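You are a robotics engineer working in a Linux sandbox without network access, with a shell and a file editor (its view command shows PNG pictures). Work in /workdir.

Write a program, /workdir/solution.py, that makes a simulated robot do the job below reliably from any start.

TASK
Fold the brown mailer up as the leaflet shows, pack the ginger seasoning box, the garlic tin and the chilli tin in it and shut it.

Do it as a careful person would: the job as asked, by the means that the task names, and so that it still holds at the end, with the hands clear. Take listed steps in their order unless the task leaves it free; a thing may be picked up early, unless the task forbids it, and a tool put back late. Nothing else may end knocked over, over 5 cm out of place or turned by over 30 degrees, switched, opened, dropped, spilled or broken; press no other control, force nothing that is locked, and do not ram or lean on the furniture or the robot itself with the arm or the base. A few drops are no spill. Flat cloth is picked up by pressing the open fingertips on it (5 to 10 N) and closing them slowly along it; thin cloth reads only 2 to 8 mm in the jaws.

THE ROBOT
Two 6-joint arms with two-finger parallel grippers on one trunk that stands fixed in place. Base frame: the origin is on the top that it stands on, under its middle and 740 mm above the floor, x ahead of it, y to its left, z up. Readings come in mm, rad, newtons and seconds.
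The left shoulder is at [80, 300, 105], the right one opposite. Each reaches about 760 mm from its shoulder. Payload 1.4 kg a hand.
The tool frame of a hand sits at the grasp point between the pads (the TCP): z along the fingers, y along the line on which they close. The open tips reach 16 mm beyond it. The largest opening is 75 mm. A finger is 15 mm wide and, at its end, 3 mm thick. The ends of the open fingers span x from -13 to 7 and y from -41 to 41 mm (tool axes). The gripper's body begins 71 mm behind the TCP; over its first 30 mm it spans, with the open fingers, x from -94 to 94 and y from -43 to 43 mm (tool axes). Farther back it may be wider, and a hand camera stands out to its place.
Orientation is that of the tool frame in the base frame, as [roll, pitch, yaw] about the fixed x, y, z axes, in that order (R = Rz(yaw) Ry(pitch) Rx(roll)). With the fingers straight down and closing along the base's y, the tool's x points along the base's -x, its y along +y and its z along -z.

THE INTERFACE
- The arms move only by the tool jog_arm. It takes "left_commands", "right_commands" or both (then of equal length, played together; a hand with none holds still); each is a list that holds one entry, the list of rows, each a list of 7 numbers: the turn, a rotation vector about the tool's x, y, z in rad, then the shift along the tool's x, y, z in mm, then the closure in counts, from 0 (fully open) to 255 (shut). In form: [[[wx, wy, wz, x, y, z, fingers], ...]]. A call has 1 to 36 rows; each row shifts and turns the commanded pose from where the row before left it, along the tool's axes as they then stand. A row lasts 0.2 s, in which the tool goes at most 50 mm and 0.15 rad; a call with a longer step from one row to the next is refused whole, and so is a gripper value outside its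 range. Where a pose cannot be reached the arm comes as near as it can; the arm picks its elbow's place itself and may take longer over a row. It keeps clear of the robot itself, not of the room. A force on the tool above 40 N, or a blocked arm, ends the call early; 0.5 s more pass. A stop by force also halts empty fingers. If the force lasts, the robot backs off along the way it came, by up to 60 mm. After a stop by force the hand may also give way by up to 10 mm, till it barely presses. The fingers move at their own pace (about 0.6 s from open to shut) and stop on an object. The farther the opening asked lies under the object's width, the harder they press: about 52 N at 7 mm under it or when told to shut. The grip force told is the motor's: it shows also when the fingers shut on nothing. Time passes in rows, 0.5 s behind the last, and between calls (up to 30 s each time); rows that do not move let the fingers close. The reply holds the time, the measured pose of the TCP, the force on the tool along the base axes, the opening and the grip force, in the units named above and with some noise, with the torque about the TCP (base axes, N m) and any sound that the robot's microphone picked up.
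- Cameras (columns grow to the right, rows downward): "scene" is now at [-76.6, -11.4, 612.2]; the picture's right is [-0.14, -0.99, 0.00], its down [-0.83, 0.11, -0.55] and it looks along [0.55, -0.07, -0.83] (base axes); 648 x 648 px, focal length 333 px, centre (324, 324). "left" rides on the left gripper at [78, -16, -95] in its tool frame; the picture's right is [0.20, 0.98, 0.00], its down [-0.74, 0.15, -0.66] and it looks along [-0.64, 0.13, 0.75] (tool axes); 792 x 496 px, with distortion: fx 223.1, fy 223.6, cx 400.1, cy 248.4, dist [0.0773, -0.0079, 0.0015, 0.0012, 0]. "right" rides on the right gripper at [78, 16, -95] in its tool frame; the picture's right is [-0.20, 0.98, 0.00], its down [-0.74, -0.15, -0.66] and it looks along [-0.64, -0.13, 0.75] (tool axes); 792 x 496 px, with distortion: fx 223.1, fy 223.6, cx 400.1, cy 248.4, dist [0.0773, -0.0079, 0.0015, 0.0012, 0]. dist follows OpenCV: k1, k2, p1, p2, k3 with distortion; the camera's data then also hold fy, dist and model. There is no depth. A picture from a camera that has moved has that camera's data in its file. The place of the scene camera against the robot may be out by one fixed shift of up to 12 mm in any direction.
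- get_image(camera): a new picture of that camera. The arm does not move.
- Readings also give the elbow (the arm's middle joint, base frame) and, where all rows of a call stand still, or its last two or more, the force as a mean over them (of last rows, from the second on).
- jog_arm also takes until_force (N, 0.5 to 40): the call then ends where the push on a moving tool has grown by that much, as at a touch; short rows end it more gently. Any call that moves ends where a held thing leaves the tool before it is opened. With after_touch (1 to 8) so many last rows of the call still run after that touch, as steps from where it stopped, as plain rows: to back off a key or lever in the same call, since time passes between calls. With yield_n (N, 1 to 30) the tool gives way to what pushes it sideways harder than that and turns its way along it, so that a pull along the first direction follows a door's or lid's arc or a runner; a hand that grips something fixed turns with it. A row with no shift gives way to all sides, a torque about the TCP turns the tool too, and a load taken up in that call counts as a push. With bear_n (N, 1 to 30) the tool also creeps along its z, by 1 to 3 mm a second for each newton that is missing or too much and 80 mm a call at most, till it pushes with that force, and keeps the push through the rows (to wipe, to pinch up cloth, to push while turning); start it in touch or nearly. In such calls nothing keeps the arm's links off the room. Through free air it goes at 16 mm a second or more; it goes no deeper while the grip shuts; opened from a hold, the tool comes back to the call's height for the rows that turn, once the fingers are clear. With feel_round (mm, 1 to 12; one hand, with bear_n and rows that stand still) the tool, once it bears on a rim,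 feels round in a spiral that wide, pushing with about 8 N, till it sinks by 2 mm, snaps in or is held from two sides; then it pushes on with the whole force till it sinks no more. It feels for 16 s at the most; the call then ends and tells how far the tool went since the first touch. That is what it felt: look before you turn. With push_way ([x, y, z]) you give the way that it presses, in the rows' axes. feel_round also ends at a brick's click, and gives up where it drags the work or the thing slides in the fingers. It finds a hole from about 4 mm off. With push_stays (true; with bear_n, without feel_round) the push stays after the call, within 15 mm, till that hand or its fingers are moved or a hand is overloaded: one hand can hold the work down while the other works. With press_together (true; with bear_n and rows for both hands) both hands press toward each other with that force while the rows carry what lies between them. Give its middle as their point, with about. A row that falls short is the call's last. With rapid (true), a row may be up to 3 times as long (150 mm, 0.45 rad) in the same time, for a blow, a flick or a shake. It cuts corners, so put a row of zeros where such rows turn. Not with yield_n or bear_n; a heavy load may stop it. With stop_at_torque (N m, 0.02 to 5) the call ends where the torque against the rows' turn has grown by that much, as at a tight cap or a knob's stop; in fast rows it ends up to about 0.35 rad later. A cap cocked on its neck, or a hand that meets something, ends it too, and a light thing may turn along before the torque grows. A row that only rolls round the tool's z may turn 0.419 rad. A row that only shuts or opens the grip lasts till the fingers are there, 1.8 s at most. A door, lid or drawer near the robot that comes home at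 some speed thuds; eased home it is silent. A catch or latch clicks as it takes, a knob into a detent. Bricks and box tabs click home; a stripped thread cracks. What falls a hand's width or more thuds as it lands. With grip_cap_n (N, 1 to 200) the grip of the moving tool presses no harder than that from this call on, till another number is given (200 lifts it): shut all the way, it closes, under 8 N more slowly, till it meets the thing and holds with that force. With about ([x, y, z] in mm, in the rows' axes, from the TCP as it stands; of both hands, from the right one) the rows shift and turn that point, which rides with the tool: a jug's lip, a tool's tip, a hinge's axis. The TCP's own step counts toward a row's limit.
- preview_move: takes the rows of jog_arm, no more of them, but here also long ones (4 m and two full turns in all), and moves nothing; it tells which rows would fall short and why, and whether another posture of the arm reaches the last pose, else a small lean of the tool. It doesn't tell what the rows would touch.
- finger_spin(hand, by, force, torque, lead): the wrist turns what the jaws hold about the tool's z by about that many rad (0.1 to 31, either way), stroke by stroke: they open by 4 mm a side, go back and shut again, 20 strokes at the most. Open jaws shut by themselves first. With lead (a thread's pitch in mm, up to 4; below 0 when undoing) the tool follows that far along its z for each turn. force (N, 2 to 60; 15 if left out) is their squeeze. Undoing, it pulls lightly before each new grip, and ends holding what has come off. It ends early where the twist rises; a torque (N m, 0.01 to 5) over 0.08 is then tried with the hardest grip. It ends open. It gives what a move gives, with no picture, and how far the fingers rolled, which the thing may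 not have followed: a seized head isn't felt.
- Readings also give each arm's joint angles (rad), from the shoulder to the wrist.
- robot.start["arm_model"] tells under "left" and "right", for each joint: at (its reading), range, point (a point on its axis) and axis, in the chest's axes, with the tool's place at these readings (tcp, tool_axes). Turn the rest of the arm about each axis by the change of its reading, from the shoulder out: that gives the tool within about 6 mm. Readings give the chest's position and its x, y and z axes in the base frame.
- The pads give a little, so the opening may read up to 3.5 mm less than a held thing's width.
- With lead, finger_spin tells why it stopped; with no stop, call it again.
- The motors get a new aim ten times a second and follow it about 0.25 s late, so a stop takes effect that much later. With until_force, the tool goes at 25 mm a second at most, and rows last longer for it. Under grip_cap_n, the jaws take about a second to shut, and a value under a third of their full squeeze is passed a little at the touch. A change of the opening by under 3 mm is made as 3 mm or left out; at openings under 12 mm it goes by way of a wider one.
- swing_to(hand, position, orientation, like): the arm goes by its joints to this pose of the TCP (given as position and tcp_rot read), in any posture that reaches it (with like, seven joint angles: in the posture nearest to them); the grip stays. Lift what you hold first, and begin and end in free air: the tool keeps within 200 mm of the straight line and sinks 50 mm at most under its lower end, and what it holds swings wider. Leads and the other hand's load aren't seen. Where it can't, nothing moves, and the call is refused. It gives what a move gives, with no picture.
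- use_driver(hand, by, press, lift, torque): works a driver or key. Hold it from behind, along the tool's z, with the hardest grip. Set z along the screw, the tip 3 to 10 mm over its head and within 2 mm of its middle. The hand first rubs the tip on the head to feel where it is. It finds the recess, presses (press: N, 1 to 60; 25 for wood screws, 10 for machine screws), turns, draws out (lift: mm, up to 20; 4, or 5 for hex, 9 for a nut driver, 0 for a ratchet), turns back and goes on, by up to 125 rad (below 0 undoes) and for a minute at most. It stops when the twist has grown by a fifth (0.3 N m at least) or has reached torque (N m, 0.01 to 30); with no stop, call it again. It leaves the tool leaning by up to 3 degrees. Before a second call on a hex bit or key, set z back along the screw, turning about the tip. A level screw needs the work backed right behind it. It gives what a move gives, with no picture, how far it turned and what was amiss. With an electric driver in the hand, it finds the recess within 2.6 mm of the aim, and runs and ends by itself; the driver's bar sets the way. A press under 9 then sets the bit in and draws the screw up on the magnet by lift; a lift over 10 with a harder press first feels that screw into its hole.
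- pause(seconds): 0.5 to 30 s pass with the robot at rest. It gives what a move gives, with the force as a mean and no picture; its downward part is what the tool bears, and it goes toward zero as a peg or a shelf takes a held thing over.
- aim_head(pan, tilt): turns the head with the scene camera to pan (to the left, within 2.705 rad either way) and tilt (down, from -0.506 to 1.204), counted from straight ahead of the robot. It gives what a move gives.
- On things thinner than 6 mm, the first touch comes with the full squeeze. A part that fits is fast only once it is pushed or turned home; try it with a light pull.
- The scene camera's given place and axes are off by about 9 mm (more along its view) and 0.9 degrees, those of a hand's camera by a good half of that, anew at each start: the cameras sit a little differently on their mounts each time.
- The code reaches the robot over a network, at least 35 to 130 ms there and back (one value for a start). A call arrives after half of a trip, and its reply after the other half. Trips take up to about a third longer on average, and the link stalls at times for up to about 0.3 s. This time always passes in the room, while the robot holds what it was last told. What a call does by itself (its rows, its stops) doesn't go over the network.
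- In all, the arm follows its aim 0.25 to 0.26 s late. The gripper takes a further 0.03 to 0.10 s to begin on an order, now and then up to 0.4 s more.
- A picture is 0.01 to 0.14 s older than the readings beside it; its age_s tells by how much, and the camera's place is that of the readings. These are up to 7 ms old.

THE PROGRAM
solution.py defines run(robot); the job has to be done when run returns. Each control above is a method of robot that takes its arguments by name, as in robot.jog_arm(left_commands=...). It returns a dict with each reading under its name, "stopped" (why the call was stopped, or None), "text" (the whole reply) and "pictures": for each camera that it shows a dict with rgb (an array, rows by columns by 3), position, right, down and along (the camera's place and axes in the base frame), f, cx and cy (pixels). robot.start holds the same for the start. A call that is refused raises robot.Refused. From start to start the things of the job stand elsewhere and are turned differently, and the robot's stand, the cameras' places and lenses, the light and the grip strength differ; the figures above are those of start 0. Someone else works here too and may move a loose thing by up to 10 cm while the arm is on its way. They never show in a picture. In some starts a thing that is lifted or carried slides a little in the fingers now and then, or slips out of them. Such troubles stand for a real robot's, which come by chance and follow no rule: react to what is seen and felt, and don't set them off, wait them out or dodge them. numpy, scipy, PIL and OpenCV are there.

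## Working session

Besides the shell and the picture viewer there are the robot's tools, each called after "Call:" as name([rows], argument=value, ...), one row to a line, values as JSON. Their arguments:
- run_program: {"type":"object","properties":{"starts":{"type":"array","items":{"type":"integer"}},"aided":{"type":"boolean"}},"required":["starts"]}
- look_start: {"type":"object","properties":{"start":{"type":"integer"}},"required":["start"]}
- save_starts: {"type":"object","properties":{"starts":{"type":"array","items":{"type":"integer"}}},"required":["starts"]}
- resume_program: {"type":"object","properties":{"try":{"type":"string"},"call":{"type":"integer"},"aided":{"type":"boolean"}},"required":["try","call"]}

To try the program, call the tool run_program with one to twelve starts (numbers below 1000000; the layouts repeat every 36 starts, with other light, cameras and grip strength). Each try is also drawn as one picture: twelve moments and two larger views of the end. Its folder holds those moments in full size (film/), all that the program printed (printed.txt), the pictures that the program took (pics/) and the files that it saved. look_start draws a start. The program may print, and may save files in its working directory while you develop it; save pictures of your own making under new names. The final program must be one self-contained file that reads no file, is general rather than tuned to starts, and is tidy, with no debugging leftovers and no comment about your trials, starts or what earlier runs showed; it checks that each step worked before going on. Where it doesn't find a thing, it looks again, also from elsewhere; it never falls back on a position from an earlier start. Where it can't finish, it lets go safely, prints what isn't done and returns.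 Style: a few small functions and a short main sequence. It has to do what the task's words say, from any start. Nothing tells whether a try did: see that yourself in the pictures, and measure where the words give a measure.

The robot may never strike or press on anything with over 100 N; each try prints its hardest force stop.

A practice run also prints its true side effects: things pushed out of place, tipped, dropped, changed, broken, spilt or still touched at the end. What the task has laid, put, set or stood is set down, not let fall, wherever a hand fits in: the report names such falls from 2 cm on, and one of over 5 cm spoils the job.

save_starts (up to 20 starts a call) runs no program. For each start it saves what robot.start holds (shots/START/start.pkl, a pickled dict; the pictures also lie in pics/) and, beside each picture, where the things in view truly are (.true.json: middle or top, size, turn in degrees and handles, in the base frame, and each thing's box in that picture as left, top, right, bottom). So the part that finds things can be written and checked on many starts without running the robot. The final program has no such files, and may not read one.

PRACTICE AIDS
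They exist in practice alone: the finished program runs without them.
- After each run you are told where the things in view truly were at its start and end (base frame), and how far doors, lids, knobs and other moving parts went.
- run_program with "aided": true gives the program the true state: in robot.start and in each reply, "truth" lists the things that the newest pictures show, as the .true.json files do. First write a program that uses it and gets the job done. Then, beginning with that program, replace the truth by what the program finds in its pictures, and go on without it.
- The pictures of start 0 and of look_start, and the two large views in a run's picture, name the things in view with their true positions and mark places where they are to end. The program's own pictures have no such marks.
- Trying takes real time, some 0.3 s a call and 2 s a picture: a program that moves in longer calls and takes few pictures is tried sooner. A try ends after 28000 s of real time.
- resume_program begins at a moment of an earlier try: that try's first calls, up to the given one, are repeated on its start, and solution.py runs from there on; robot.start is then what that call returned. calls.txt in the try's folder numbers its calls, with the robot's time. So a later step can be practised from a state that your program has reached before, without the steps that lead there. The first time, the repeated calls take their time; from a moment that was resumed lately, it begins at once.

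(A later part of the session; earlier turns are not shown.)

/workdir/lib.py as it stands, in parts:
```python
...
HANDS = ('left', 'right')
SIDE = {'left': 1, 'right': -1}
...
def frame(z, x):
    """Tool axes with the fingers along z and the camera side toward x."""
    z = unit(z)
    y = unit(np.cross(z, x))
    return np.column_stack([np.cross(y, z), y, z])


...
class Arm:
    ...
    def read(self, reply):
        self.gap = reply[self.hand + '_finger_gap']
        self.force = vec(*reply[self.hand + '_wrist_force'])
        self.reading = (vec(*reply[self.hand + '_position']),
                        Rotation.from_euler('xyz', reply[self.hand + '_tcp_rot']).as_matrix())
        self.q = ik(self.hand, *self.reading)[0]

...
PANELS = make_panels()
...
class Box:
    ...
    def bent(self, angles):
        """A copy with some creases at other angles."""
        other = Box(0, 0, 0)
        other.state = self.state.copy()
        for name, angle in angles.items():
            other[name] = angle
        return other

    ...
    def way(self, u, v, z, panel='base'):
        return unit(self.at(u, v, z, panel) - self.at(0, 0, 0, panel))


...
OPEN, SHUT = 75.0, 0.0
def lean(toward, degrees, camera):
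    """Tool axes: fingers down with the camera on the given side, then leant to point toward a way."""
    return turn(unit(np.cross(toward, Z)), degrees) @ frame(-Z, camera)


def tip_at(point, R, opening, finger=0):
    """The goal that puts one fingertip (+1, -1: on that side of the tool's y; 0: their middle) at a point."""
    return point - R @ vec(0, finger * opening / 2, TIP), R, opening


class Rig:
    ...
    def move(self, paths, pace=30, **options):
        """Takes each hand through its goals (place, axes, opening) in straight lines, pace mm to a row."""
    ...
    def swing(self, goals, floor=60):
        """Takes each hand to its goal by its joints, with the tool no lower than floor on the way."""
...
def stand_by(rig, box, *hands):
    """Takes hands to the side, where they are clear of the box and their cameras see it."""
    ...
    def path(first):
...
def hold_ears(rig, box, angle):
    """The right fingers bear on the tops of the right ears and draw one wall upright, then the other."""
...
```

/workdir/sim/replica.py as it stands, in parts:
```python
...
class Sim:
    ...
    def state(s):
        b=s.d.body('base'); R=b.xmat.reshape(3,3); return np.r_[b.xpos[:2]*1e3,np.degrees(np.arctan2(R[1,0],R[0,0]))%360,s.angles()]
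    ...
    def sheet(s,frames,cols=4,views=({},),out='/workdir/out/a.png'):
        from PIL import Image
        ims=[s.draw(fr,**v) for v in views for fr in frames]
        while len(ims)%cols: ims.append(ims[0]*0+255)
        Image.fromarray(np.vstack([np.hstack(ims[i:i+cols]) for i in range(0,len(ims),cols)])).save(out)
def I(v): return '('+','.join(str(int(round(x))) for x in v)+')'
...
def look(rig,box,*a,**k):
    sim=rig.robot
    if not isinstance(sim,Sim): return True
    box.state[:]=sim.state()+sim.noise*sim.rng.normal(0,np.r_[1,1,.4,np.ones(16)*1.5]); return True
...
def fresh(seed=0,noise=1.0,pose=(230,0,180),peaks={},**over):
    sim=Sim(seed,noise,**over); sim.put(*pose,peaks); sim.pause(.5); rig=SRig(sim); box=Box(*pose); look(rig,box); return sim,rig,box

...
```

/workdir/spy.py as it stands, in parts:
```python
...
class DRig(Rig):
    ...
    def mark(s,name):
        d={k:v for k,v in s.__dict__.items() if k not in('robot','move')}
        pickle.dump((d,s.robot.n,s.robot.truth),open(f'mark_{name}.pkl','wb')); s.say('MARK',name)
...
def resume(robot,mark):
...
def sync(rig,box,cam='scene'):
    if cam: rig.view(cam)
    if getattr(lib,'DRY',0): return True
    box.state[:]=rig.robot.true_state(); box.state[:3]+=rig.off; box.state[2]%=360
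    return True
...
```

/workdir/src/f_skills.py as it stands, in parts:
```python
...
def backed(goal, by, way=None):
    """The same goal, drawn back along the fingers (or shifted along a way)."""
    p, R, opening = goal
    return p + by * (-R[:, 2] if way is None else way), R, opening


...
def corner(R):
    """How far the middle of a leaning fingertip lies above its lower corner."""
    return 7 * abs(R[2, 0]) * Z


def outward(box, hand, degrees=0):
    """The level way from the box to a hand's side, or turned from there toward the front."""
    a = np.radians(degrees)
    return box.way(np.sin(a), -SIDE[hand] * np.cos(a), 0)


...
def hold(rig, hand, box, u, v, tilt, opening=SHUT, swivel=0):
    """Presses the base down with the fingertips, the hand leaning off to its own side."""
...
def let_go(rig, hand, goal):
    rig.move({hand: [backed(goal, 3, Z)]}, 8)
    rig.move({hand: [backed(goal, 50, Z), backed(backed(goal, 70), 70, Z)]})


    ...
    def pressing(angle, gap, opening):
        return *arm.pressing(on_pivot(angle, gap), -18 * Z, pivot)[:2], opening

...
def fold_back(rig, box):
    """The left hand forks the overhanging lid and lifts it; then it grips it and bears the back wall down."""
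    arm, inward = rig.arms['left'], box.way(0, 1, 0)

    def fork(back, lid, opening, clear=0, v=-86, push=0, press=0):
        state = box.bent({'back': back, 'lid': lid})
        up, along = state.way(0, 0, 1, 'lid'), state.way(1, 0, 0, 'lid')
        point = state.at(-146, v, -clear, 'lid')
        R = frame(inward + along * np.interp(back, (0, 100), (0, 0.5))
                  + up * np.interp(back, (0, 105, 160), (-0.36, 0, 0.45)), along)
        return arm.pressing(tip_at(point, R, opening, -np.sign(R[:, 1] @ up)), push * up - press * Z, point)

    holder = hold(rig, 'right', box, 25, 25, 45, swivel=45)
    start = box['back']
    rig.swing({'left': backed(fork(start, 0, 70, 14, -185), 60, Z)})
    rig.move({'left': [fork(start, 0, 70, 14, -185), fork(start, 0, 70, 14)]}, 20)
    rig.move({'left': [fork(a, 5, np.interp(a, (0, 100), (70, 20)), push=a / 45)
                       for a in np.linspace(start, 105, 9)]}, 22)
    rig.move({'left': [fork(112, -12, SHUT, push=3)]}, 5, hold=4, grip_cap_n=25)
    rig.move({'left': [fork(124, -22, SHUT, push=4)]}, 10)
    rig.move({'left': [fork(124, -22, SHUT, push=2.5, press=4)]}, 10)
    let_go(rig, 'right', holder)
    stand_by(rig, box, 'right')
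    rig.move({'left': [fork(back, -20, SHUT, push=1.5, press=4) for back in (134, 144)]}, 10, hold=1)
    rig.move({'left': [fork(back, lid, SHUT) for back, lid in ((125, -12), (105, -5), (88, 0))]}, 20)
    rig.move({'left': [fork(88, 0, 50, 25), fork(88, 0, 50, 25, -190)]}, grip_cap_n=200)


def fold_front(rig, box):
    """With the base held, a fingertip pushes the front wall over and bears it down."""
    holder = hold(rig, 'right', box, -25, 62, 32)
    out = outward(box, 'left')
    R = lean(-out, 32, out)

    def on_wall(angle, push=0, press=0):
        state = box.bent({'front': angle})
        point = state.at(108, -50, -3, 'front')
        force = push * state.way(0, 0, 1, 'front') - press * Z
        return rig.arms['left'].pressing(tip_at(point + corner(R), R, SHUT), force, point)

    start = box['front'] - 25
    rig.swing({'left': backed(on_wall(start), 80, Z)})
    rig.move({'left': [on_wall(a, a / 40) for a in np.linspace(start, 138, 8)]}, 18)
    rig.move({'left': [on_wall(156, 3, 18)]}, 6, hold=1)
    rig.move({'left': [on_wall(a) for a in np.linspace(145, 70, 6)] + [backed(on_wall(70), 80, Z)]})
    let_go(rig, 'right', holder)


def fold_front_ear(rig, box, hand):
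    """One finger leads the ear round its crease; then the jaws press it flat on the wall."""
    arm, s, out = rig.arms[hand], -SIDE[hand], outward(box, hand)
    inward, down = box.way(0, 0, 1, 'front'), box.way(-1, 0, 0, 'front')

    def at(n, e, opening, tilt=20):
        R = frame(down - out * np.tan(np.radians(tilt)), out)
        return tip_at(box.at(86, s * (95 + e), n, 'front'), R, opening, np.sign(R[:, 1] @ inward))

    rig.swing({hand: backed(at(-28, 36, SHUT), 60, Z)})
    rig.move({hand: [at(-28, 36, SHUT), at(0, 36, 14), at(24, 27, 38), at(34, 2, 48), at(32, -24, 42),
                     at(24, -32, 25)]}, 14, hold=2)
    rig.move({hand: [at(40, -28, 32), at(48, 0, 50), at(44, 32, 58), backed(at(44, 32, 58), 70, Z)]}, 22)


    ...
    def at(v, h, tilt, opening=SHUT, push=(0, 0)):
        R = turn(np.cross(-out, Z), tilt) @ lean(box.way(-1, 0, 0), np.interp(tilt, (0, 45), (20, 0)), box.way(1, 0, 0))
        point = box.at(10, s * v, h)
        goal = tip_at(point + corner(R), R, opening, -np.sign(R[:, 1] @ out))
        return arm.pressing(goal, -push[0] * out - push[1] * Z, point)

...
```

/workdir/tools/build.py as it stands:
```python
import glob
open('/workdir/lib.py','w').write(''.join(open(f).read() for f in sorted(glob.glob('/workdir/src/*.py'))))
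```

```bash
cd /workdir; python3 /tmp/t6.py 140 140 155 0 | head -22 | tail -19 | cut -c1-110
```

```text
55  R(271,-96,74) e(0,0,1) F(0,0,1) g73  | (271,-25,180) fr=72 ba=70 fe+=81 be+=81 in+=18 fe-=81 be-=81 in-=18
      front ear+/tipb:(115,125)t(-18,-46,-4)N1
61  R(272,-97,73) e(1,3,7) F(0,-1,5) g73  | (271,-25,180) fr=73 ba=69 fe+=81 be+=81 in+=18 fe-=81 be-=81 in-=1
      front ear+/tipb:(115,125)t(-18,-46,-4)N5
66  R(275,-97,72) e(2,3,7) F(1,-1,5) g68  | (271,-25,180) fr=77 ba=67 fe+=82 be+=81 in+=18 fe-=81 be-=81 in-=1
      front ear+/tipb:(114,127)t(-19,-44,-6)N5
71  R(278,-97,71) e(2,3,8) F(1,-1,5) g63  | (271,-25,180) fr=79 ba=66 fe+=82 be+=81 in+=18 fe-=81 be-=81 in-=1
      front ear+/tipb:(112,130)t(-19,-42,-6)N5
77  R(281,-97,70) e(3,3,8) F(1,-1,5) g59  | (271,-25,180) fr=82 ba=66 fe+=83 be+=81 in+=18 fe-=81 be-=81 in-=1
      front ear+/tipb:(111,132)t(-19,-40,-6)N5
101  R(285,-98,63) e(8,5,14) F(1,0,9) g59  | (270,-23,181) fr=83 ba=66 fe+=80 be+=80 in+=18 fe-=81 be-=81 in-=
      back ear+/tipa:(-114,126)t(-16,38,-1)N5 front ear+/tipb:(111,132)t(-19,-40,-6)N4
106  R(282,-98,63) e(8,6,15) F(2,-1,9) g54  | (270,-23,180) fr=77 ba=71 fe+=80 be+=80 in+=18 fe-=81 be-=81 in-
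      back ear+/tipa:(-114,126)t(-16,36,-1)N5 front ear+/tipb:(107,138)t(-18,-37,-4)N5
112  R(278,-97,63) e(7,6,15) F(2,-1,9) g48  | (270,-22,180) fr=74 ba=76 li=-4 fe+=80 be+=81 in+=18 fe-=81 be-=
      back ear+/tipa:(-114,126)t(-15,33,-1)N5 front ear+/tipb:(106,141)t(-18,-34,-4)N5
119  R(274,-96,62) e(5,7,16) F(1,-1,9) g43  | (270,-21,180) fr=72 ba=82 li=-5 fe+=80 be+=81 in+=18 fe-=81 be-=
      back ear+/tipa:(-114,126)t(-15,30,-1)N5 front ear+/tipb:(106,141)t(-18,-31,-4)N4
134  L(261,225,70) e(0,0,0) F(0,0,0) g0  | (270,-21,180) fr=71 ba=83 li=-5 fe+=80 be+=81 in+=18 fe-=81 be-=81 
```

```bash
cd /workdir; cat > /tmp/t8.py <<'E'
import sys,time; sys.path.insert(0,'/workdir/sim')
from replica import *
P={'front':140,'back':140,'inner+':50,'inner-':50}; P.update({w+' ear'+s:155 for w in('front','back') for s in '+-'})
sim,rig,box=fresh(0,0.,(271,-25,180),P,edge=385); rig.loud=None
stand_by(rig,box,*HANDS); look(rig,box)
tick=sim.tick
def t():
    tick()
    if sim.n%15==0:
        d,m=sim.d,sim.m; w=np.zeros(6)
        for i,c in enumerate(d.contact):
            n=[m.geom(g).name for g in c.geom]
            if 'front ear+' in n and any('right' in x for x in n):
                mujoco.mj_contactForce(m,d,i,w); pb=d.body('front ear+')
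                print(sim.n,n,I(c.frame[:3]*100),np.round(w[:3],1),round(c.dist*1e3,2),c.friction[0],I(pb.xmat.reshape(3,3).T@(c.pos-pb.xpos)*1e3),round(sim.state()[3]))
sim.tick=t
hold_ears(rig,box,85)
E
python3 /tmp/t8.py | cut -c1-130 | head -40
```

```text
555 ['right_tipb', 'front ear+'] (-20,6,-98) [2.6 0.3 0.6] -0.06 0.8500000000000001 (115,125,3) 72
570 ['right_tipb', 'front ear+'] (-22,7,-97) [4.2 0.2 0.7] -0.1 0.8500000000000001 (114,126,3) 73
585 ['right_tipb', 'front ear+'] (-24,8,-97) [5.  0.3 0.7] -0.1 0.8500000000000001 (114,127,0) 75
600 ['right_tipb', 'front ear+'] (-28,9,-96) [5.1 0.3 0.6] -0.13 0.8500000000000001 (113,130,0) 77
615 ['right_tipb', 'front ear+'] (-31,10,-95) [5.  0.2 0.6] -0.12 0.8500000000000001 (112,130,0) 79
630 ['right_tipb', 'front ear+'] (-33,11,-94) [4.9 0.2 0.5] -0.12 0.8500000000000001 (111,132,0) 80
645 ['right_tipb', 'front ear+'] (-35,12,-93) [ 4.7  0.2 -0.1] -0.12 0.8500000000000001 (111,132,0) 82
660 ['right_tipb', 'front ear+'] (-35,12,-93) [5.  0.1 0.5] -0.11 0.8500000000000001 (111,132,0) 82
675 ['right_tipb', 'front ear+'] (-35,12,-93) [5.2 0.1 0.5] -0.12 0.8500000000000001 (111,132,0) 82
690 ['right_tipb', 'front ear+'] (-36,12,-92) [ 5.4 -0.3  0.5] -0.12 0.8500000000000001 (111,132,0) 82
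705 ['right_tipb', 'front ear+'] (-37,12,-92) [ 5.7 -0.6  0.5] -0.13 0.8500000000000001 (111,132,0) 83
720 ['right_tipb', 'front ear+'] (-37,12,-92) [6.3 0.1 0.5] -0.14 0.8500000000000001 (111,132,0) 83
735 ['right_tipb', 'front ear+'] (-38,12,-92) [6.5 0.2 0.4] -0.15 0.8500000000000001 (111,132,0) 83
750 ['right_tipb', 'front ear+'] (-38,11,-92) [6.8 0.2 0.4] -0.16 0.8500000000000001 (111,132,0) 84
765 ['right_tipb', 'front ear+'] (-39,11,-92) [6.9 0.2 0.4] -0.17 0.8500000000000001 (111,132,0) 84
780 ['right_tipb', 'front ear+'] (-39,11,-91) [7.3 0.2 0.4] -0.17 0.8500000000000001 (111,132,0) 84
795 ['right_tipb', 'front ear+'] (-40,11,-91) [7.6 0.2 0.4] -0.18 0.8500000000000001 (111,132,0) 85
810 ['right_tipb', 'front ear+'] (-40,11,-91) [7.9 0.3 0.4] -0.18 0.8500000000000001 (111,132,0) 85
825 ['right_tipb', 'front ear+'] (-41,10,-91) [8.3 0.3 0.4] -0.19 0.8500000000000001 (111,132,0) 85
840 ['right_tipb', 'front ear+'] (-40,10,-91) [4.7 0.3 0.1] -0.12 0.8500000000000001 (111,132,0) 85
855 ['right_tipb', 'front ear+'] (-40,10,-91) [3.9 0.2 0.1] -0.09 0.8500000000000001 (111,132,0) 85
870 ['right_tipb', 'front ear+'] (-40,10,-91) [3.  0.3 0.2] -0.06 0.8500000000000001 (111,132,0) 84
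885 ['right_tipb', 'front ear+'] (-34,8,-94) [ 4.2  0.2 -0.4] -0.1 0.8500000000000001 (109,136,3) 80
900 ['right_tipb', 'front ear+'] (-29,6,-96) [ 4.3  0.4 -0.8] -0.11 0.8500000000000001 (107,140,3) 77
915 ['right_tipb', 'front ear+'] (-26,6,-96) [ 4.8  0.4 -1. ] -0.12 0.8500000000000001 (106,141,3) 76
930 ['right_tipb', 'front ear+'] (-24,5,-97) [ 4.6  0.4 -1.1] -0.12 0.8500000000000001 (106,141,3) 74
945 ['right_tipb', 'front ear+'] (-22,5,-97) [ 4.5  0.5 -1.1] -0.11 0.8500000000000001 (106,141,3) 73
960 ['right_tipb', 'front ear+'] (-21,4,-98) [ 4.1  0.5 -1. ] -0.1 0.8500000000000001 (106,142,3) 73
975 ['right_tipb', 'front ear+'] (-20,4,-98) [ 4.4  0.5 -1.1] -0.11 0.8500000000000001 (106,142,3) 72
990 ['right_tipb', 'front ear+'] (-20,4,-98) [ 4.5  0.5 -1.1] -0.11 0.8500000000000001 (106,142,3) 72
```

```bash
cd /workdir
python3 - <<'E'
s=open('/workdir/src/f_skills.py').read()
a=s.index("    let_go(rig, 'right', holder)\n    stand_by(rig, box, 'right')"); b=s.index('def fold_front_ear')
s=s[:a]+'''    let_go(rig, 'right', holder)
    rig.swing({'right': backed(on_wall(rig, 'right', box, 'back', 20, 105), 70)}, 150)
    rig.move({'left': [fork(back, -24, SHUT, push=1.5, press=4) for back in (134, 144)]}, 10, hold=1)
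    rig.move({'right': [on_wall(rig, 'right', box, 'back', 20, a, 2, press) for a, press in ((110, 0), (140, 4))]}, 10)
    rig.move({'left': [fork(140, -15, 45, 22), fork(140, -15, 45, 22, -200)]}, grip_cap_n=200)
    bear_down(rig, 'right', box, 'back', 20)


def on_wall(rig, hand, box, wall, v, angle, push=0, press=0):
    """The goal that lays the fingertips on the outside of the front or back wall at an angle."""
    s, state = PANELS[wall][2][0], box.bent({wall: angle})
    out = outward(box, hand)
    R = lean(-out, 28, out)
    point = state.at(s * 111, -SIDE[hand] * v, -3, wall)
    force = push * state.way(0, 0, 1, wall) - press * Z
    return rig.arms[hand].pressing(tip_at(point + corner(R), R, SHUT), force, point)


def bear_down(rig, hand, box, wall, v):
    """Presses a wall that already leans over nearly flat on the base, so that it springs back upright."""
    for angle, press in ((150, 10), (156, 17), (160, 23), (163, 27), (166, 30), (169, 32)):
        if rig.move({hand: [on_wall(rig, hand, box, wall, v, angle, 0, press)]}, 5, hold=1):
            break
    rig.move({hand: [on_wall(rig, hand, box, wall, v, a) for a in np.linspace(160, 110, 5)]}, 15)
    goal = on_wall(rig, hand, box, wall, v, 110)
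    if wall == 'back':
        rig.move({hand: [on_wall(rig, hand, box, wall, 140, 105), on_wall(rig, hand, box, wall, 200, 90)]}, 15)
    else:
        rig.move({hand: [on_wall(rig, hand, box, wall, v, 80), backed(on_wall(rig, hand, box, wall, v, 80), 80, Z)]})


def fold_front(rig, box):
    """With the base held, a fingertip pushes the front wall over and bears it down."""
    holder = hold(rig, 'right', box, -25, 62, 32)
    start = box['front'] - 25
    rig.swing({'left': backed(on_wall(rig, 'left', box, 'front', 50, start), 80, Z)})
    rig.move({'left': [on_wall(rig, 'left', box, 'front', 50, a, a / 40) for a in np.linspace(start, 138, 8)]}, 18)
    rig.move({'left': [on_wall(rig, 'left', box, 'front', 50, 145, 2, 6)]}, 8)
    let_go(rig, 'right', holder)
    bear_down(rig, 'left', box, 'front', 50)


'''+s[b:]
open('/workdir/src/f_skills.py','w').write(s)
E
python3 tools/build.py; cat > /tmp/t9.py <<'E'
import sys,time; sys.path.insert(0,'/workdir/sim')
from replica import *
seed=int(sys.argv[1]) if len(sys.argv)>1 else 0
sim,rig,box=fresh(seed,float(seed>0),(271,-5,185),{'front':125,'inner+':40,'inner-':40},edge=385); rig.loud=None
stand_by(rig,box,*HANDS); look(rig,box); rig.loud=True; n0=len(sim.film)
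fold_back(rig,box); n1=len(sim.film); rig.loud=None; stand_by(rig,box,*HANDS); look(rig,box); rig.loud=True; fold_front(rig,box)
sim.sheet([*np.linspace(n1-130,n1-1,12).astype(int)],views=[dict(az=20,el=25,span=520,centre=(271,0,90))])
E
python3 /tmp/t9.py | cut -c1-170 | tail -n +7
```

```text
139  L(293,82,89) e(10,0,6) F(3,2,1) g3  | (270,-3,186) fr=62 ba=108 li=-8 tu=-5 in+=12 in-=12 wi-=-5 R_m5:tuck1
146  L(280,81,83) e(12,-1,7) F(4,4,5) g3  | (270,-3,186) fr=62 ba=120 li=-18 tu=-5 in+=12 in-=12 wi-=-10 R_body:lid3
151  L(279,81,82) e(10,-6,12) F(1,2,9) g3  | (269,-3,186) fr=62 ba=120 li=-18 tu=-5 in+=12 in-=12 wi-=-10 R_body:lid3
163  R(246,-35,8) e(-2,-3,-3) F(0,0,-1) g0  | (270,-4,187) fr=61 ba=120 li=-19 tu=-5 in+=12 in-=12 wi-=-11 R_body:lid3
171  R(217,-70,127) e(0,0,0) F(0,0,0) g0  | (268,-3,186) fr=60 ba=122 li=-21 tu=-4 in+=12 in-=12 wi-=-11 R_body:lid3 R_body:tuck3
183  R(316,-52,122) e(-6,2,2) F(-2,0,2) g0  | (299,2,207) fr=58 ba=128 li=-32 tu=-25 in+=12 in-=12 wi-=-29 
200  L(265,81,64) e(17,-5,14) F(5,-1,8) g15  | (323,12,218) fr=56 ba=139 li=-26 tu=-45 be+=-4 ou+=-3 in+=13 be-=-5 ou-=3 to-=5 in-=14 wi-=-35 
211  R(309,-45,79) e(0,0,0) F(-4,-6,11) g0 force | (317,41,231) fr=59 ba=146 li=-29 tu=-57 be+=-18 in+=13 be-=-16 to-=7 in-=13 wi-=-49 R_body:tuck13Traceback (most recent call last):
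  File "/tmp/t9.py", line 6, in <module>
    fold_back(rig,box); n1=len(sim.film); rig.loud=None; stand_by(rig,box,*HANDS); look(rig,box); rig.loud=True; fold_front(rig,box)
    ~~~~~~~~~^^^^^^^^^
  File "/workdir/lib.py", line 782, in fold_back
    rig.move({'left': [fork(140, -15, 45, 22), fork(140, -15, 45, 22, -200)]}, grip_cap_n=200)
    ~~~~~~~~^^^^^^^^^^^^^^^^^^^^^^^^^^^^^^^^^^^^^^^^^^^^^^^^^^^^^^^^^^^^^^^^^^^^^^^^^^^^^^^^^^
  File "/workdir/lib.py", line 565, in move
    raise Failed(f'the {hand} arm cannot reach {np.round(p + shift * s)}')
lib.Failed: the left arm cannot reach [248. 185.  73.]
```

View /workdir/out/a.png

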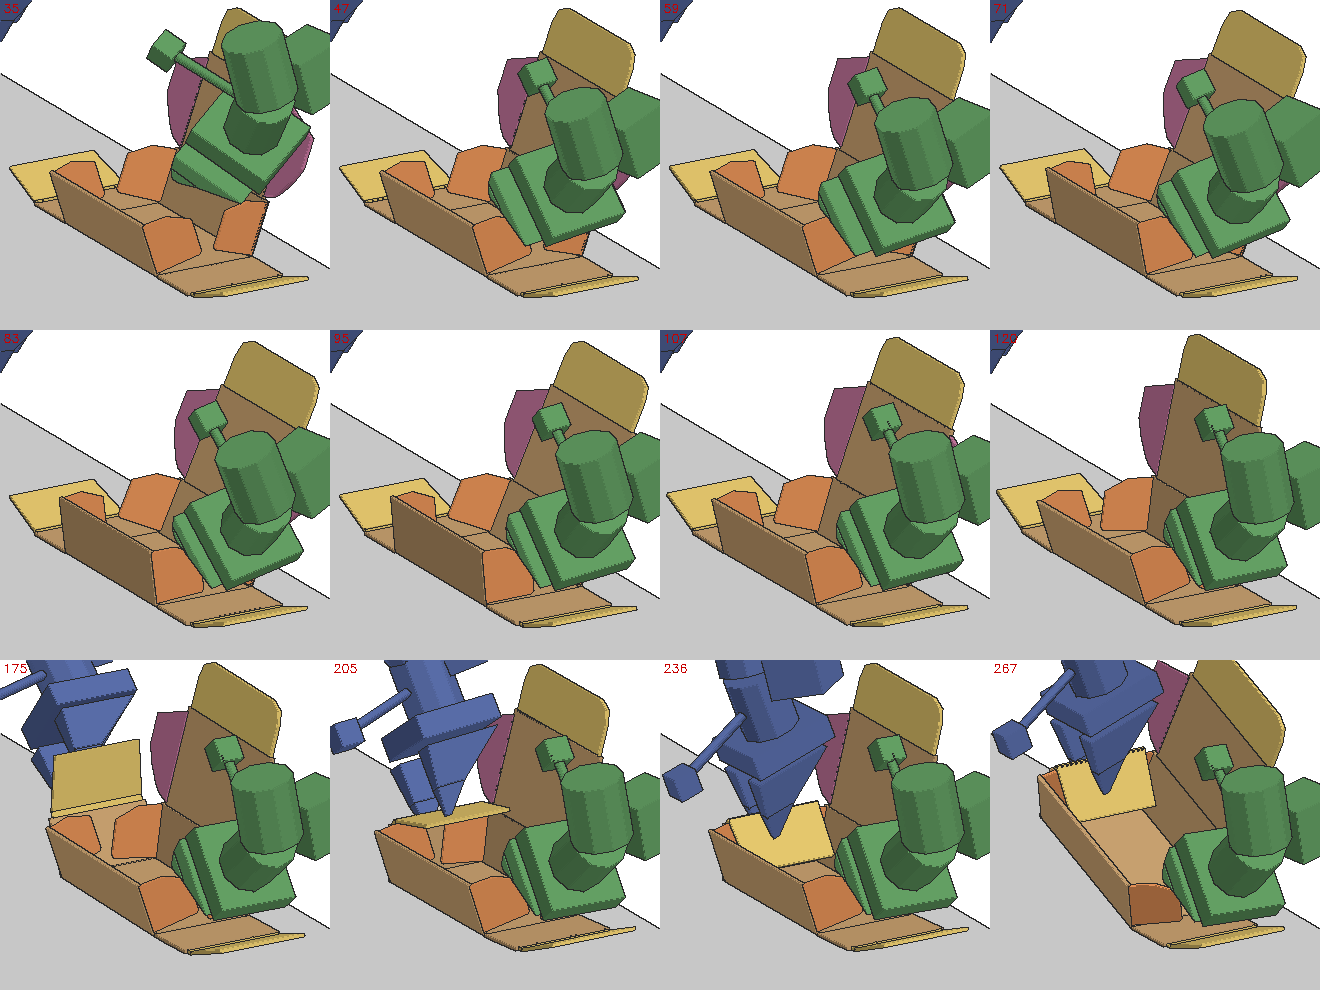

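```bash
cd /workdir; cat > solution.py <<'E'
import sys; sys.path.insert(0,'/workdir')
from spy import *
@guarded
def run(robot):
    rig=resume(robot,f'/workdir/runs/021_start20/mark_back.pkl'); box=rig.box; sync(rig,box)
    rig.tag='fr'; rig.loud=True; fold_front(rig,box); stand_by(rig,box,*HANDS); sync(rig,box); rig.mark('front')
E
python3 tools/dry.py 20; tail -22 /tmp/dry_start20/log.txt | cut -c1-70
```

```text
dry time 30
#166 fr R(305,-89,118) e(1,3,1) F(-1,0,0) g0  | T(246,115,2)15 ba?69
#167 fr R(302,-61,10) e(1,0,-2) F(-1,0,0) g0  | T(246,115,2)15 ba?69
#168 fr R(287,-85,-14) e(-2,-3,-2) F(-1,0,0) g0  | T(246,115,2)15 ba?6
#169 fr L(162,39,112) e(-2,-2,-1) F(-1,-1,0) g0  | T(246,115,2)15 ba?6
#170 fr L(256,47,44) e(1,-2,0) F(-1,-1,0) g0  | T(246,115,2)15 ba?69
#171 fr L(249,58,31) e(-2,2,-2) F(-1,-1,0) g0  | T(246,115,2)15 ba?69
#172 fr R(301,-57,12) e(0,3,3) F(-1,0,0) g0  | T(246,115,2)15 ba?69
#173 fr R(302,-97,138) e(-1,0,2) F(-1,0,0) g0  | T(246,115,2)15 ba?69
#174 fr L(246,62,24) e(-2,2,-2) F(-1,-1,0) g0  | T(246,115,2)15 ba?69
#175 fr L(246,74,12) e(0,4,-2) F(-1,-1,0) g0  | T(246,115,2)15 ba?69
#176 fr L(243,81,4) e(0,4,-2) F(-1,-1,0) g0  | T(246,115,2)15 ba?69
#177 fr L(241,86,-2) e(0,4,-2) F(-1,-1,0) g0  | T(246,115,2)15 ba?69
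#178 fr L(241,89,-7) e(1,3,-2) F(-1,-1,0) g0  | T(246,115,2)15 ba?69
#179 fr L(242,90,-11) e(2,1,-2) F(-1,-1,0) g0  | T(246,115,2)15 ba?69
#180 fr L(224,49,57) e(-1,3,-1) F(-1,-1,0) g0  | T(246,115,2)15 ba?69
#181 fr L(197,45,137) e(0,1,-1) F(-1,-1,0) g0  | T(246,115,2)15 ba?69
#182 fr L(241,270,156) e(-1,3,1) F(-1,-1,0) g75 R(239,-271,154) e(-3,-
#183 t=30 MARK front | T(246,115,2)15 ba?69
```

Call:
resume_program(try="021_start20", call=164, aided=true)

```text
start 20: the program ran to its end; ended at 394 s after 19 calls; force stops 0; side effects: none; picture: runs/031_start20/film.png
truly, at the start (base frame, mm): brown mailer middle [246.0, 115.0, 2.0], turned 105.0 degrees; ginger seasoning box middle [297.0, 403.0, 17.0], turned 33.0 degrees; brown mailer inside top [243.0, 114.0, 3.0], turned 105.0 degrees; garlic tin middle [248.0, 478.0, 17.0], turned 33.0 degrees; chilli tin middle [199.0, 553.0, 17.0], turned 33.0 degrees; brown mailer right front ear middle [300.0, 253.0, 2.0], turned to -0.0 degrees (shut 90.0, open 0.0); brown mailer front wall middle [331.0, 137.0, 2.0], turned to 0.0 degrees (shut 90.0, open 0.0); brown mailer right outer wall middle [213.0, 241.0, 2.0], turned to -0.0 degrees (shut 90.0, open 0.0); brown mailer right wall top middle [204.0, 274.0, 2.0], turned to 0.0 degrees (shut 90.0, open 0.0); brown mailer right inner wall middle [196.0, 307.0, 2.0], turned to 0.0 degrees (shut 90.0, open 0.0); white prep board middle [248.0, 478.0, 4.0], turned 33.0 degrees; brown mailer left inner wall middle [297.0, -78.0, 2.0], turned to 0.0 degrees (shut 90.0, open 0.0); brown mailer left wall top middle [288.0, -44.0, 2.0], turned to 0.0 degrees (shut 90.0, open 0.0); brown mailer left front ear middle [361.0, 21.0, 2.0],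 turned to -0.0 degrees (shut 90.0, open 0.0); brown mailer right back ear middle [132.0, 209.0, 2.0], turned to 0.0 degrees (shut 90.0, open 0.0); brown mailer left outer wall middle [280.0, -11.0, 2.0], turned to -0.0 degrees (shut 90.0, open 0.0)
truly, at the end (base frame, mm): brown mailer middle [333.0, -4.0, 2.0], turned -101.0 degrees; ginger seasoning box middle [300.0, 404.0, 17.0], turned 34.0 degrees; brown mailer inside top [337.0, -5.0, 3.0], turned -101.0 degrees; garlic tin middle [250.0, 479.0, 17.0], turned 34.0 degrees; chilli tin middle [200.0, 554.0, 17.0], turned 34.0 degrees; brown mailer right inner wall middle [294.0, -199.0, 7.0], turned to 10.3 degrees (shut 90.0, open 0.0); brown mailer left front ear middle [292.0, 126.0, 30.0], turned to -0.6 degrees (shut 90.0, open 0.0); brown mailer right wall top middle [301.0, -166.0, 2.0], turned to -0.4 degrees (shut 90.0, open 0.0); brown mailer right front ear middle [246.0, -110.0, 30.0], turned to -0.7 degrees (shut 90.0, open 0.0); brown mailer left inner wall middle [371.0, 190.0, 8.0], turned to 11.1 degrees (shut 90.0, open 0.0); brown mailer right outer wall middle [308.0, -132.0, 2.0], turned to 0.0 degrees (shut 90.0, open 0.0); brown mailer right lid wing middle [417.0, -133.0, 108.0], turned to -0.5 degrees (shut 90.0, open 0.0); brown mailer left wall top middle [364.0, 157.0, 2.0], turned to -0.1 degrees (shut 90.0, open 0.0); brown mailer right back ear middle [378.0, -136.0, 29.0], turned to -0.1 degrees (shut 90.0, open 0.0); brown mailer left outer wall middle [358.0, 123.0, 2.0], turned to 0.0 degrees (shut 90.0, open 0.0); white prep board middle [251.0, 480.0, 4.0], turned 34.0 degrees
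truly, parts that move: brown mailer right front ear turns from 90 (shut) to 0 (open) degrees: -0 at the start, -5.6 to -0 on the way, -0.7 at the end; brown mailer front wall turns from 90 (shut) to 0 (open) degrees: 0 at the start, 0 to 137.7 on the way, 74.3 at the end; brown mailer right outer wall turns from 90 (shut) to 0 (open) degrees: -0 at the start, -0 to 0.1 on the way, 0 at the end; brown mailer right wall top turns from 90 (shut) to 0 (open) degrees: 0 at the start, -0.4 to 0 on the way, -0.4 at the end; brown mailer right inner wall turns from 90 (shut) to 0 (open) degrees: 0 at the start, 0 to 10.3 on the way, 10.3 at the end; brown mailer left inner wall turns from 90 (shut) to 0 (open) degrees: 0 at the start, 0 to 11.1 on the way, 11.1 at the end; brown mailer left wall top turns from 90 (shut) to 0 (open) degrees: 0 at the start, -0.1 to 0 on the way, -0.1 at the end; brown mailer left front ear turns from 90 (shut) to 0 (open) degrees: -0 at the start, -5.6 to -0 on the way, -0.6 at the end
```

```bash
cd /workdir; cut -c1-150 runs/031_start20/log.txt; grep -h "fr " runs/024_start20/log.txt | tail -14 | cut -c1-150
```

```text
#166 fr R(303,-92,117) e(-1,0,0) F(-1,-1,0) g0  | T(270,1,2)184 fr=61 ba=69 in+=10 in-=11
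#167 fr R(299,-61,11) e(-1,-1,-1) F(1,-1,0) g0  | T(270,1,2)184 fr=61 ba=69 in+=10 in-=11
#168 fr R(296,-66,-1) e(7,15,10) F(-2,-2,23) g0  | T(270,1,2)184 fr=61 ba=69 in+=10 in-=11
#169 fr L(165,41,113) e(1,0,0) F(0,0,1) g0  | T(270,1,2)184 fr=61 ba=69 in+=10 in-?11
#170 fr L(249,47,44) e(-5,-3,0) F(-5,2,2) g0  | T(271,2,2)184 fr=134 ba=69 in+?10 in-?11
#171 fr L(244,51,35) e(-7,-6,2) F(-4,0,5) g0  | T(271,2,2)184 fr=138 ba=69 fe+=-6 in+?10 fe-=-6 in-?11
#172 fr R(301,-59,10) e(0,1,0) F(-1,0,0) g0  | T(316,-1,2)172 fr=81 ba=67 in+=10 in-?11
#173 fr R(310,-94,137) e(5,3,1) F(0,0,0) g0  | T(317,-1,2)172 fr=80 ba=67 in+?10 in-?11
#174 fr L(247,61,25) e(-2,1,-1) F(1,-1,1) g0  | T(321,-1,2)171 fr=76 ba?67 in+?10 in-?11
#175 fr L(247,71,14) e(0,1,0) F(-1,0,2) g0  | T(325,-2,2)170 fr=76 ba?67 in+?10 in-=11
#176 fr L(245,78,6) e(1,0,0) F(0,0,1) g0  | T(327,-2,2)169 fr=75 ba?67 in+?10 in-=11
#177 fr L(243,82,2) e(2,-1,2) F(0,-1,7) g0  | T(328,-2,2)169 fr=75 ba?67 in+?10 in-=11
#178 fr L(242,82,0) e(2,-4,5) F(-1,2,22) g0  | T(328,-2,2)169 fr=74 ba?67 in+?10 in-=11
#179 fr L(242,83,-2) e(3,-5,7) F(-2,4,27) g0  | T(328,-2,2)169 fr=74 ba?67 in+?10 in-=11
#180 fr L(227,44,57) e(2,-2,0) F(2,-2,1) g0  | T(333,-4,2)169 fr=74 ba=64 in+=10 in-?11
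#181 fr L(203,38,138) e(5,-5,0) F(0,1,-1) g0  | T(333,-4,2)169 fr=74 ba=64 in+=10 in-?11
#182 fr L(243,268,155) e(1,0,1) F(0,-1,0) g75 R(241,-269,154) e(-1,-1,-1) F(1,0,0) g75  | T(333,-4,2)169 fr?74 ba?64 in+=10 in-=11
#183 t=394 MARK front | T(333,-4,2)169 fr?74 ba?64 in+=10 in-=11
```

```bash
cd /workdir; python3 - <<'E'
s=open('/workdir/src/f_skills.py').read()
s=s.replace("""    let_go(rig, 'right', holder)
    bear_down(rig, 'left', box, 'front', 50)
""","""    bear_down(rig, 'left', box, 'front', 50)
    let_go(rig, 'right', holder)
""").replace("hold(rig, 'right', box, -25, 62, 32)","hold(rig, 'right', box, -28, 62, 32)").replace("point = state.at(s * 111,","point = state.at(s * 112,")
open('/workdir/src/f_skills.py','w').write(s)
E
python3 tools/build.py; python3 tools/dry.py 20
```

```text
dry time 30
```

Call:
resume_program(try="021_start20", call=164, aided=true)

```text
start 20: the program ran to its end; ended at 394 s after 19 calls; force stops 1, the hardest at 44 N; side effects: none; picture: runs/032_start20/film.png
truly, at the start (base frame, mm): brown mailer middle [246.0, 115.0, 2.0], turned 105.0 degrees; ginger seasoning box middle [297.0, 403.0, 17.0], turned 33.0 degrees; brown mailer inside top [243.0, 114.0, 3.0], turned 105.0 degrees; garlic tin middle [248.0, 478.0, 17.0], turned 33.0 degrees; chilli tin middle [199.0, 553.0, 17.0], turned 33.0 degrees; brown mailer right front ear middle [300.0, 253.0, 2.0], turned to -0.0 degrees (shut 90.0, open 0.0); brown mailer front wall middle [331.0, 137.0, 2.0], turned to 0.0 degrees (shut 90.0, open 0.0); brown mailer right outer wall middle [213.0, 241.0, 2.0], turned to -0.0 degrees (shut 90.0, open 0.0); brown mailer right wall top middle [204.0, 274.0, 2.0], turned to 0.0 degrees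 (shut 90.0, open 0.0); brown mailer right inner wall middle [196.0, 307.0, 2.0], turned to 0.0 degrees (shut 90.0, open 0.0); white prep board middle [248.0, 478.0, 4.0], turned 33.0 degrees; brown mailer left inner wall middle [297.0, -78.0, 2.0], turned to 0.0 degrees (shut 90.0, open 0.0); brown mailer left wall top middle [288.0, -44.0, 2.0], turned to 0.0 degrees (shut 90.0, open 0.0); brown mailer left front ear middle [361.0, 21.0, 2.0], turned to -0.0 degrees (shut 90.0, open 0.0); brown mailer right back ear middle [132.0, 209.0, 2.0], turned to 0.0 degrees (shut 90.0, open 0.0); brown mailer left outer wall middle [280.0, -11.0, 2.0], turned to -0.0 degrees (shut 90.0, open 0.0)
truly, at the end (base frame, mm): brown mailer middle [281.0, 4.0, 2.0], turned -92.0 degrees; ginger seasoning box middle [300.0, 404.0, 17.0], turned 34.0 degrees; brown mailer inside top [285.0, 4.0, 3.0], turned -92.0 degrees; garlic tin middle [250.0, 479.0, 17.0], turned 34.0 degrees; chilli tin middle [200.0, 554.0, 17.0], turned 34.0 degrees; brown mailer right inner wall middle [276.0, -194.0, 8.0], turned to 10.3 degrees (shut 90.0, open 0.0); brown mailer left inner wall middle [287.0, 203.0, 8.0], turned to 11.0 degrees (shut 90.0, open 0.0); brown mailer right wall top middle [277.0, -160.0, 2.0], turned to -0.4 degrees (shut 90.0, open 0.0); brown mailer left front ear middle [221.0, 126.0, 31.0], turned to -8.5 degrees (shut 90.0, open 0.0); brown mailer left wall top middle [286.0, 169.0, 2.0], turned to -0.2 degrees (shut 90.0, open 0.0); brown mailer right front ear middle [215.0, -113.0, 31.0], turned to -8.5 degrees (shut 90.0, open 0.0); brown mailer right outer wall middle [278.0, -126.0, 2.0], turned to 0.6 degrees (shut 90.0, open 0.0); brown mailer left outer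 wall middle [285.0, 134.0, 2.0], turned to 0.3 degrees (shut 90.0, open 0.0); brown mailer right lid wing middle [388.0, -109.0, 107.0], turned to -0.5 degrees (shut 90.0, open 0.0); brown mailer right back ear middle [348.0, -117.0, 28.0], turned to 0.1 degrees (shut 90.0, open 0.0); brown mailer left lid wing middle [394.0, 112.0, 107.0], turned to -0.6 degrees (shut 90.0, open 0.0)
truly, parts that move: brown mailer right front ear turns from 90 (shut) to 0 (open) degrees: -0 at the start, -22.8 to -0 on the way, -8.5 at the end; brown mailer front wall turns from 90 (shut) to 0 (open) degrees: 0 at the start, 0 to 145.3 on the way, 84.3 at the end; brown mailer right outer wall turns from 90 (shut) to 0 (open) degrees: -0 at the start, -0 to 1.2 on the way, 0.6 at the end; brown mailer right wall top turns from 90 (shut) to 0 (open) degrees: 0 at the start, -0.4 to 0 on the way, -0.4 at the end; brown mailer right inner wall turns from 90 (shut) to 0 (open) degrees: 0 at the start, 0 to 10.3 on the way, 10.3 at the end; brown mailer left inner wall turns from 90 (shut) to 0 (open) degrees: 0 at the start, 0 to 11.1 on the way, 11 at the end; brown mailer left wall top turns from 90 (shut) to 0 (open) degrees: 0 at the start, -0.2 to 0 on the way, -0.2 at the end; brown mailer left front ear turns from 90 (shut) to 0 (open) degrees: -0 at the start, -22.8 to -0 on the way, -8.5 at the end
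```

```bash
cd /workdir; cut -c1-150 runs/032_start20/log.txt | tail -n +5
```

```text
#170 fr L(250,47,45) e(-5,-3,1) F(-4,2,2) g0  | T(271,2,2)184 fr=134 ba=68 in+?10 in-?11
#171 fr L(250,48,39) e(-2,-8,5) F(-2,0,11) g0  | T(271,2,2)184 fr=139 ba=68 fe+=-7 in+?10 fe-=-7 in-?11
#172 fr L(239,54,29) e(-9,-6,3) F(-4,0,8) g0  | T(271,2,2)184 fr=139 ba=68 fe+=-8 in+?10 fe-=-8 in-?11
#173 fr L(231,60,20) e(-15,-9,5) F(-6,-2,14) g0  | T(271,2,2)184 fr=140 ba=68 fe+=-11 in+?10 fe-=-11 in-?11
#174 fr L(227,62,15) e(-16,-14,8) F(-5,-2,19) g0  | T(271,2,2)184 fr=142 ba=68 fe+=-14 in+?10 fe-=-14 in-?11
#175 fr L(226,62,12) e(-15,-18,10) F(-6,-1,27) g0  | T(271,2,2)184 fr=143 ba=68 fe+=-17 in+?10 fe-=-17 in-?11
#176 fr L(225,64,9) e(-15,-21,13) F(-7,-1,31) g0  | T(271,2,2)184 fr=145 ba=68 fe+=-23 in+?10 fe-=-23 in-?11
#177 fr L(223,60,13) e(-16,-26,21) F(-1,4,17) g0 STOP stopped in row 2 (left hand): the force on the tool passed i | T(271,2,2)184 fr=143 ba=68 fe+=-2
#178 fr L(225,60,47) e(-1,13,-11) F(0,0,-1) g0  | T(281,5,6)179 t4 fr=94 ba=63 fe+=-8 in+=10 fe-=-8 in-?11
#179 fr L(200,40,133) e(3,-4,-6) F(-1,1,0) g0  | T(281,4,2)178 fr=84 ba=63 fe+=-8 in+=10 fe-=-8 in-?11
#180 fr R(312,-43,24) e(8,16,14) F(0,0,-2) g0  | T(281,4,2)178 fr=84 ba=63 fe+=-8 in+=10 fe-=-8 in-?11
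#181 fr R(318,-89,148) e(11,7,11) F(0,1,-1) g0  | T(281,4,2)178 fr=84 ba=63 fe+=-8 in+?10 fe-=-8 in-?11
#182 fr L(242,269,153) e(0,1,-1) F(0,0,-2) g75 R(248,-265,149) e(6,2,-6) F(2,0,1) g75  | T(281,4,2)178 fr?84 ba?63 fe+=-8 in+=10 fe-=-8 in-=11
#183 t=394 MARK front | T(281,4,2)178 fr?84 ba?63 fe+=-8 in+=10 fe-=-8 in-=11
```

```bash
cd /workdir; grep -E "^#1(5[5-9]|6|7[0-6])" runs/021_start20/log.txt | cut -c1-135; echo; cut -c1-135 runs/024_start20/log.txt | head -20; sed -n '165,183p' runs/032_start20/calls.txt | cut -c1-40 | tr '\n' ';'
```

```text
#155 back L(292,93,81) e(19,0,4) F(3,5,7) g2  | T(267,9,2)179 fr=62 ba=113 li=-8 in+?10 in-?11 wi-=-7
#156 back L(291,93,79) e(15,-4,9) F(-2,7,14) g2  | T(267,9,2)179 fr=62 ba=116 li=-11 in+?10 in-?11 wi-=-8
#157 back R(243,-18,12) e(1,0,1) F(0,0,-2) g0  | T(267,8,2)179 fr=61 ba=116 li=-11 in+?10 in-?11 wi-=-8
#158 back R(209,-46,131) e(2,6,4) F(0,-1,-1) g0  | T(264,7,2)178 fr?61 ba=113 li=-8 in+?10 in-=11 wi-=-8
#159 back R(243,-262,154) e(1,0,-1) F(-1,0,-1) g75  | T(264,6,2)179 fr=61 ba=112 li=-8 in+?10 in-=11 wi-=-8
#160 back L(260,89,65) e(9,-10,15) F(-1,3,8) g3  | T(254,3,2)176 fr=61 ba=134 li=-8 in+?10 in-=11 wi-=-14
#161 back L(332,94,89) e(3,2,-2) F(-1,0,0) g2  | T(274,2,4)184 t1 fr=61 ba=86 li=2 in+=10 in-=11
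#162 back L(335,196,90) e(5,1,-1) F(-2,-2,-1) g50  | T(270,1,2)184 fr?61 ba=69 in+=10 in-=11
#163 back L(243,274,154) e(1,-1,0) F(0,0,-2) g75  | T(270,1,2)184 fr?61 ba?69 in+=10 in-=11
#164 t=363 MARK back | T(270,1,2)184 fr?61 ba?69 in+=10 in-=11
#167 front R(298,-93,117) e(-1,0,0) F(-2,-1,-2) g0  | T(270,1,2)184 fr=61 ba=69 in+=10 in-=11
#168 front R(295,-62,11) e(-1,-1,-1) F(0,-1,0) g0  | T(270,1,2)184 fr=61 ba=69 in+=10 in-=11
#169 front R(291,-66,0) e(7,15,11) F(-1,-3,22) g0  | T(270,1,2)184 fr=61 ba=69 in+=10 in-=11
#170 front L(168,53,110) e(1,0,0) F(1,-1,1) g0  | T(270,1,2)184 fr=61 ba=69 in+=10 in-?11
#171 front L(242,59,38) e(-8,-3,0) F(-4,0,4) g0  | T(271,2,2)184 fr=135 ba=69 in+=10 in-?11
#172 front L(185,49,127) e(4,-6,1) F(-1,0,0) g0  | T(271,2,2)184 fr=69 ba=69 in+=10 in-?11
#173 front R(296,-60,11) e(0,1,1) F(1,0,0) g0  | T(271,2,2)184 fr=69 ba=69 in+=10 in-?11
#174 front R(304,-95,137) e(5,3,0) F(0,0,-1) g0  | T(271,2,2)184 fr=69 ba=69 in+?10 in-?11
#175 front L(242,267,154) e(0,-1,-1) F(-1,1,-2) g75 R(242,-269,154) e(0,0,0) F(1,-1,1) g75  | T(271,2,2)184 fr?69 ba?69 in+=10 in-=11
#176 t=384 MARK front | T(271,2,2)184 fr?69 ba?69 in+=10 in-=11

#169 over L(170,41,111) e(1,0,0) F(0,0,1) g0  | T(270,1,2)184 fr=61 ba=69 in+=10 in-?11
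#170 over L(245,46,40) e(-6,-4,1) F(-4,2,4) g0  | T(271,2,2)184 fr=135 ba=69 in+?10 in-?11
#172 over L(244,46,33) e(-12,-7,2) F(-5,0,8) g0  | T(271,2,2)184 fr=139 ba=69 fe+=-8 in+=10 fe-=-8 in-?11
#173 over L(241,45,28) e(-16,-9,4) F(-5,0,11) g0  | T(271,2,2)184 fr=142 ba=69 fe+=-14 in+=10 fe-=-14 in-?11
#174 over L(239,44,24) e(-18,-10,6) F(-6,1,15) g0  | T(271,2,2)184 fr=144 ba=69 fe+=-19 in+=10 fe-=-19 in-?11
#175 over L(239,44,20) e(-17,-10,8) F(-7,3,21) g0  | T(271,2,2)184 fr=147 ba=69 fe+=-27 in+=10 fe-=-27 in-?11
#176 over L(232,40,16) e(-23,-14,9) F(-9,4,23) g0  | T(271,2,2)184 fr=147 ba=69 fe+=-29 in+=10 fe-=-29 in-?11
#178 over L(194,38,130) e(4,-5,0) F(0,0,-1) g0  | T(275,4,2)181 fr=84 ba=67 fe+=-11 in+=10 fe-=-11 in-?11
#179 over R(301,-59,9) e(0,1,0) F(0,0,-2) g0  | T(275,4,2)181 fr=84 ba=67 fe+=-11 in+=10 fe-=-11 in-?11
#180 over R(310,-95,137) e(6,2,1) F(0,0,0) g0  | T(275,4,2)181 fr=84 ba=67 fe+=-11 in+=10 fe-=-11 in-?11
#181 over L(241,268,155) e(-1,0,0) F(0,0,-2) g75 R(242,-269,154) e(1,0,0) F(1,0,0) g75  | T(275,4,2)181 fr?84 ba?67 fe+=-11 in+=10 fe-=
#182 t=390 MARK front | T(275,4,2)181 fr?84 ba?67 fe+=-11 in+=10 fe-=-11 in-=11
165 363.0 s get_image;166 365.8 s jog_arm;167 367.8 s jog_arm;168 370.2 s jog_arm;169 372.4 s jog_arm;170 375.5 s jog_arm;171 376.5 s jog_arm;172 377.7 s jog_arm;173 379.1 s jog_arm;174 380.6 s jog_arm;175 381.8 s jog_arm;176 383.0 s jog_arm;177 384.2 s jog_arm;178 386.6 s jog_arm;179 388.1 s jog_arm;180 389.7 s jog_arm;181 391.3 s jog_arm;182 393.8 s jog_arm;183 393.9 s get_image;
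```

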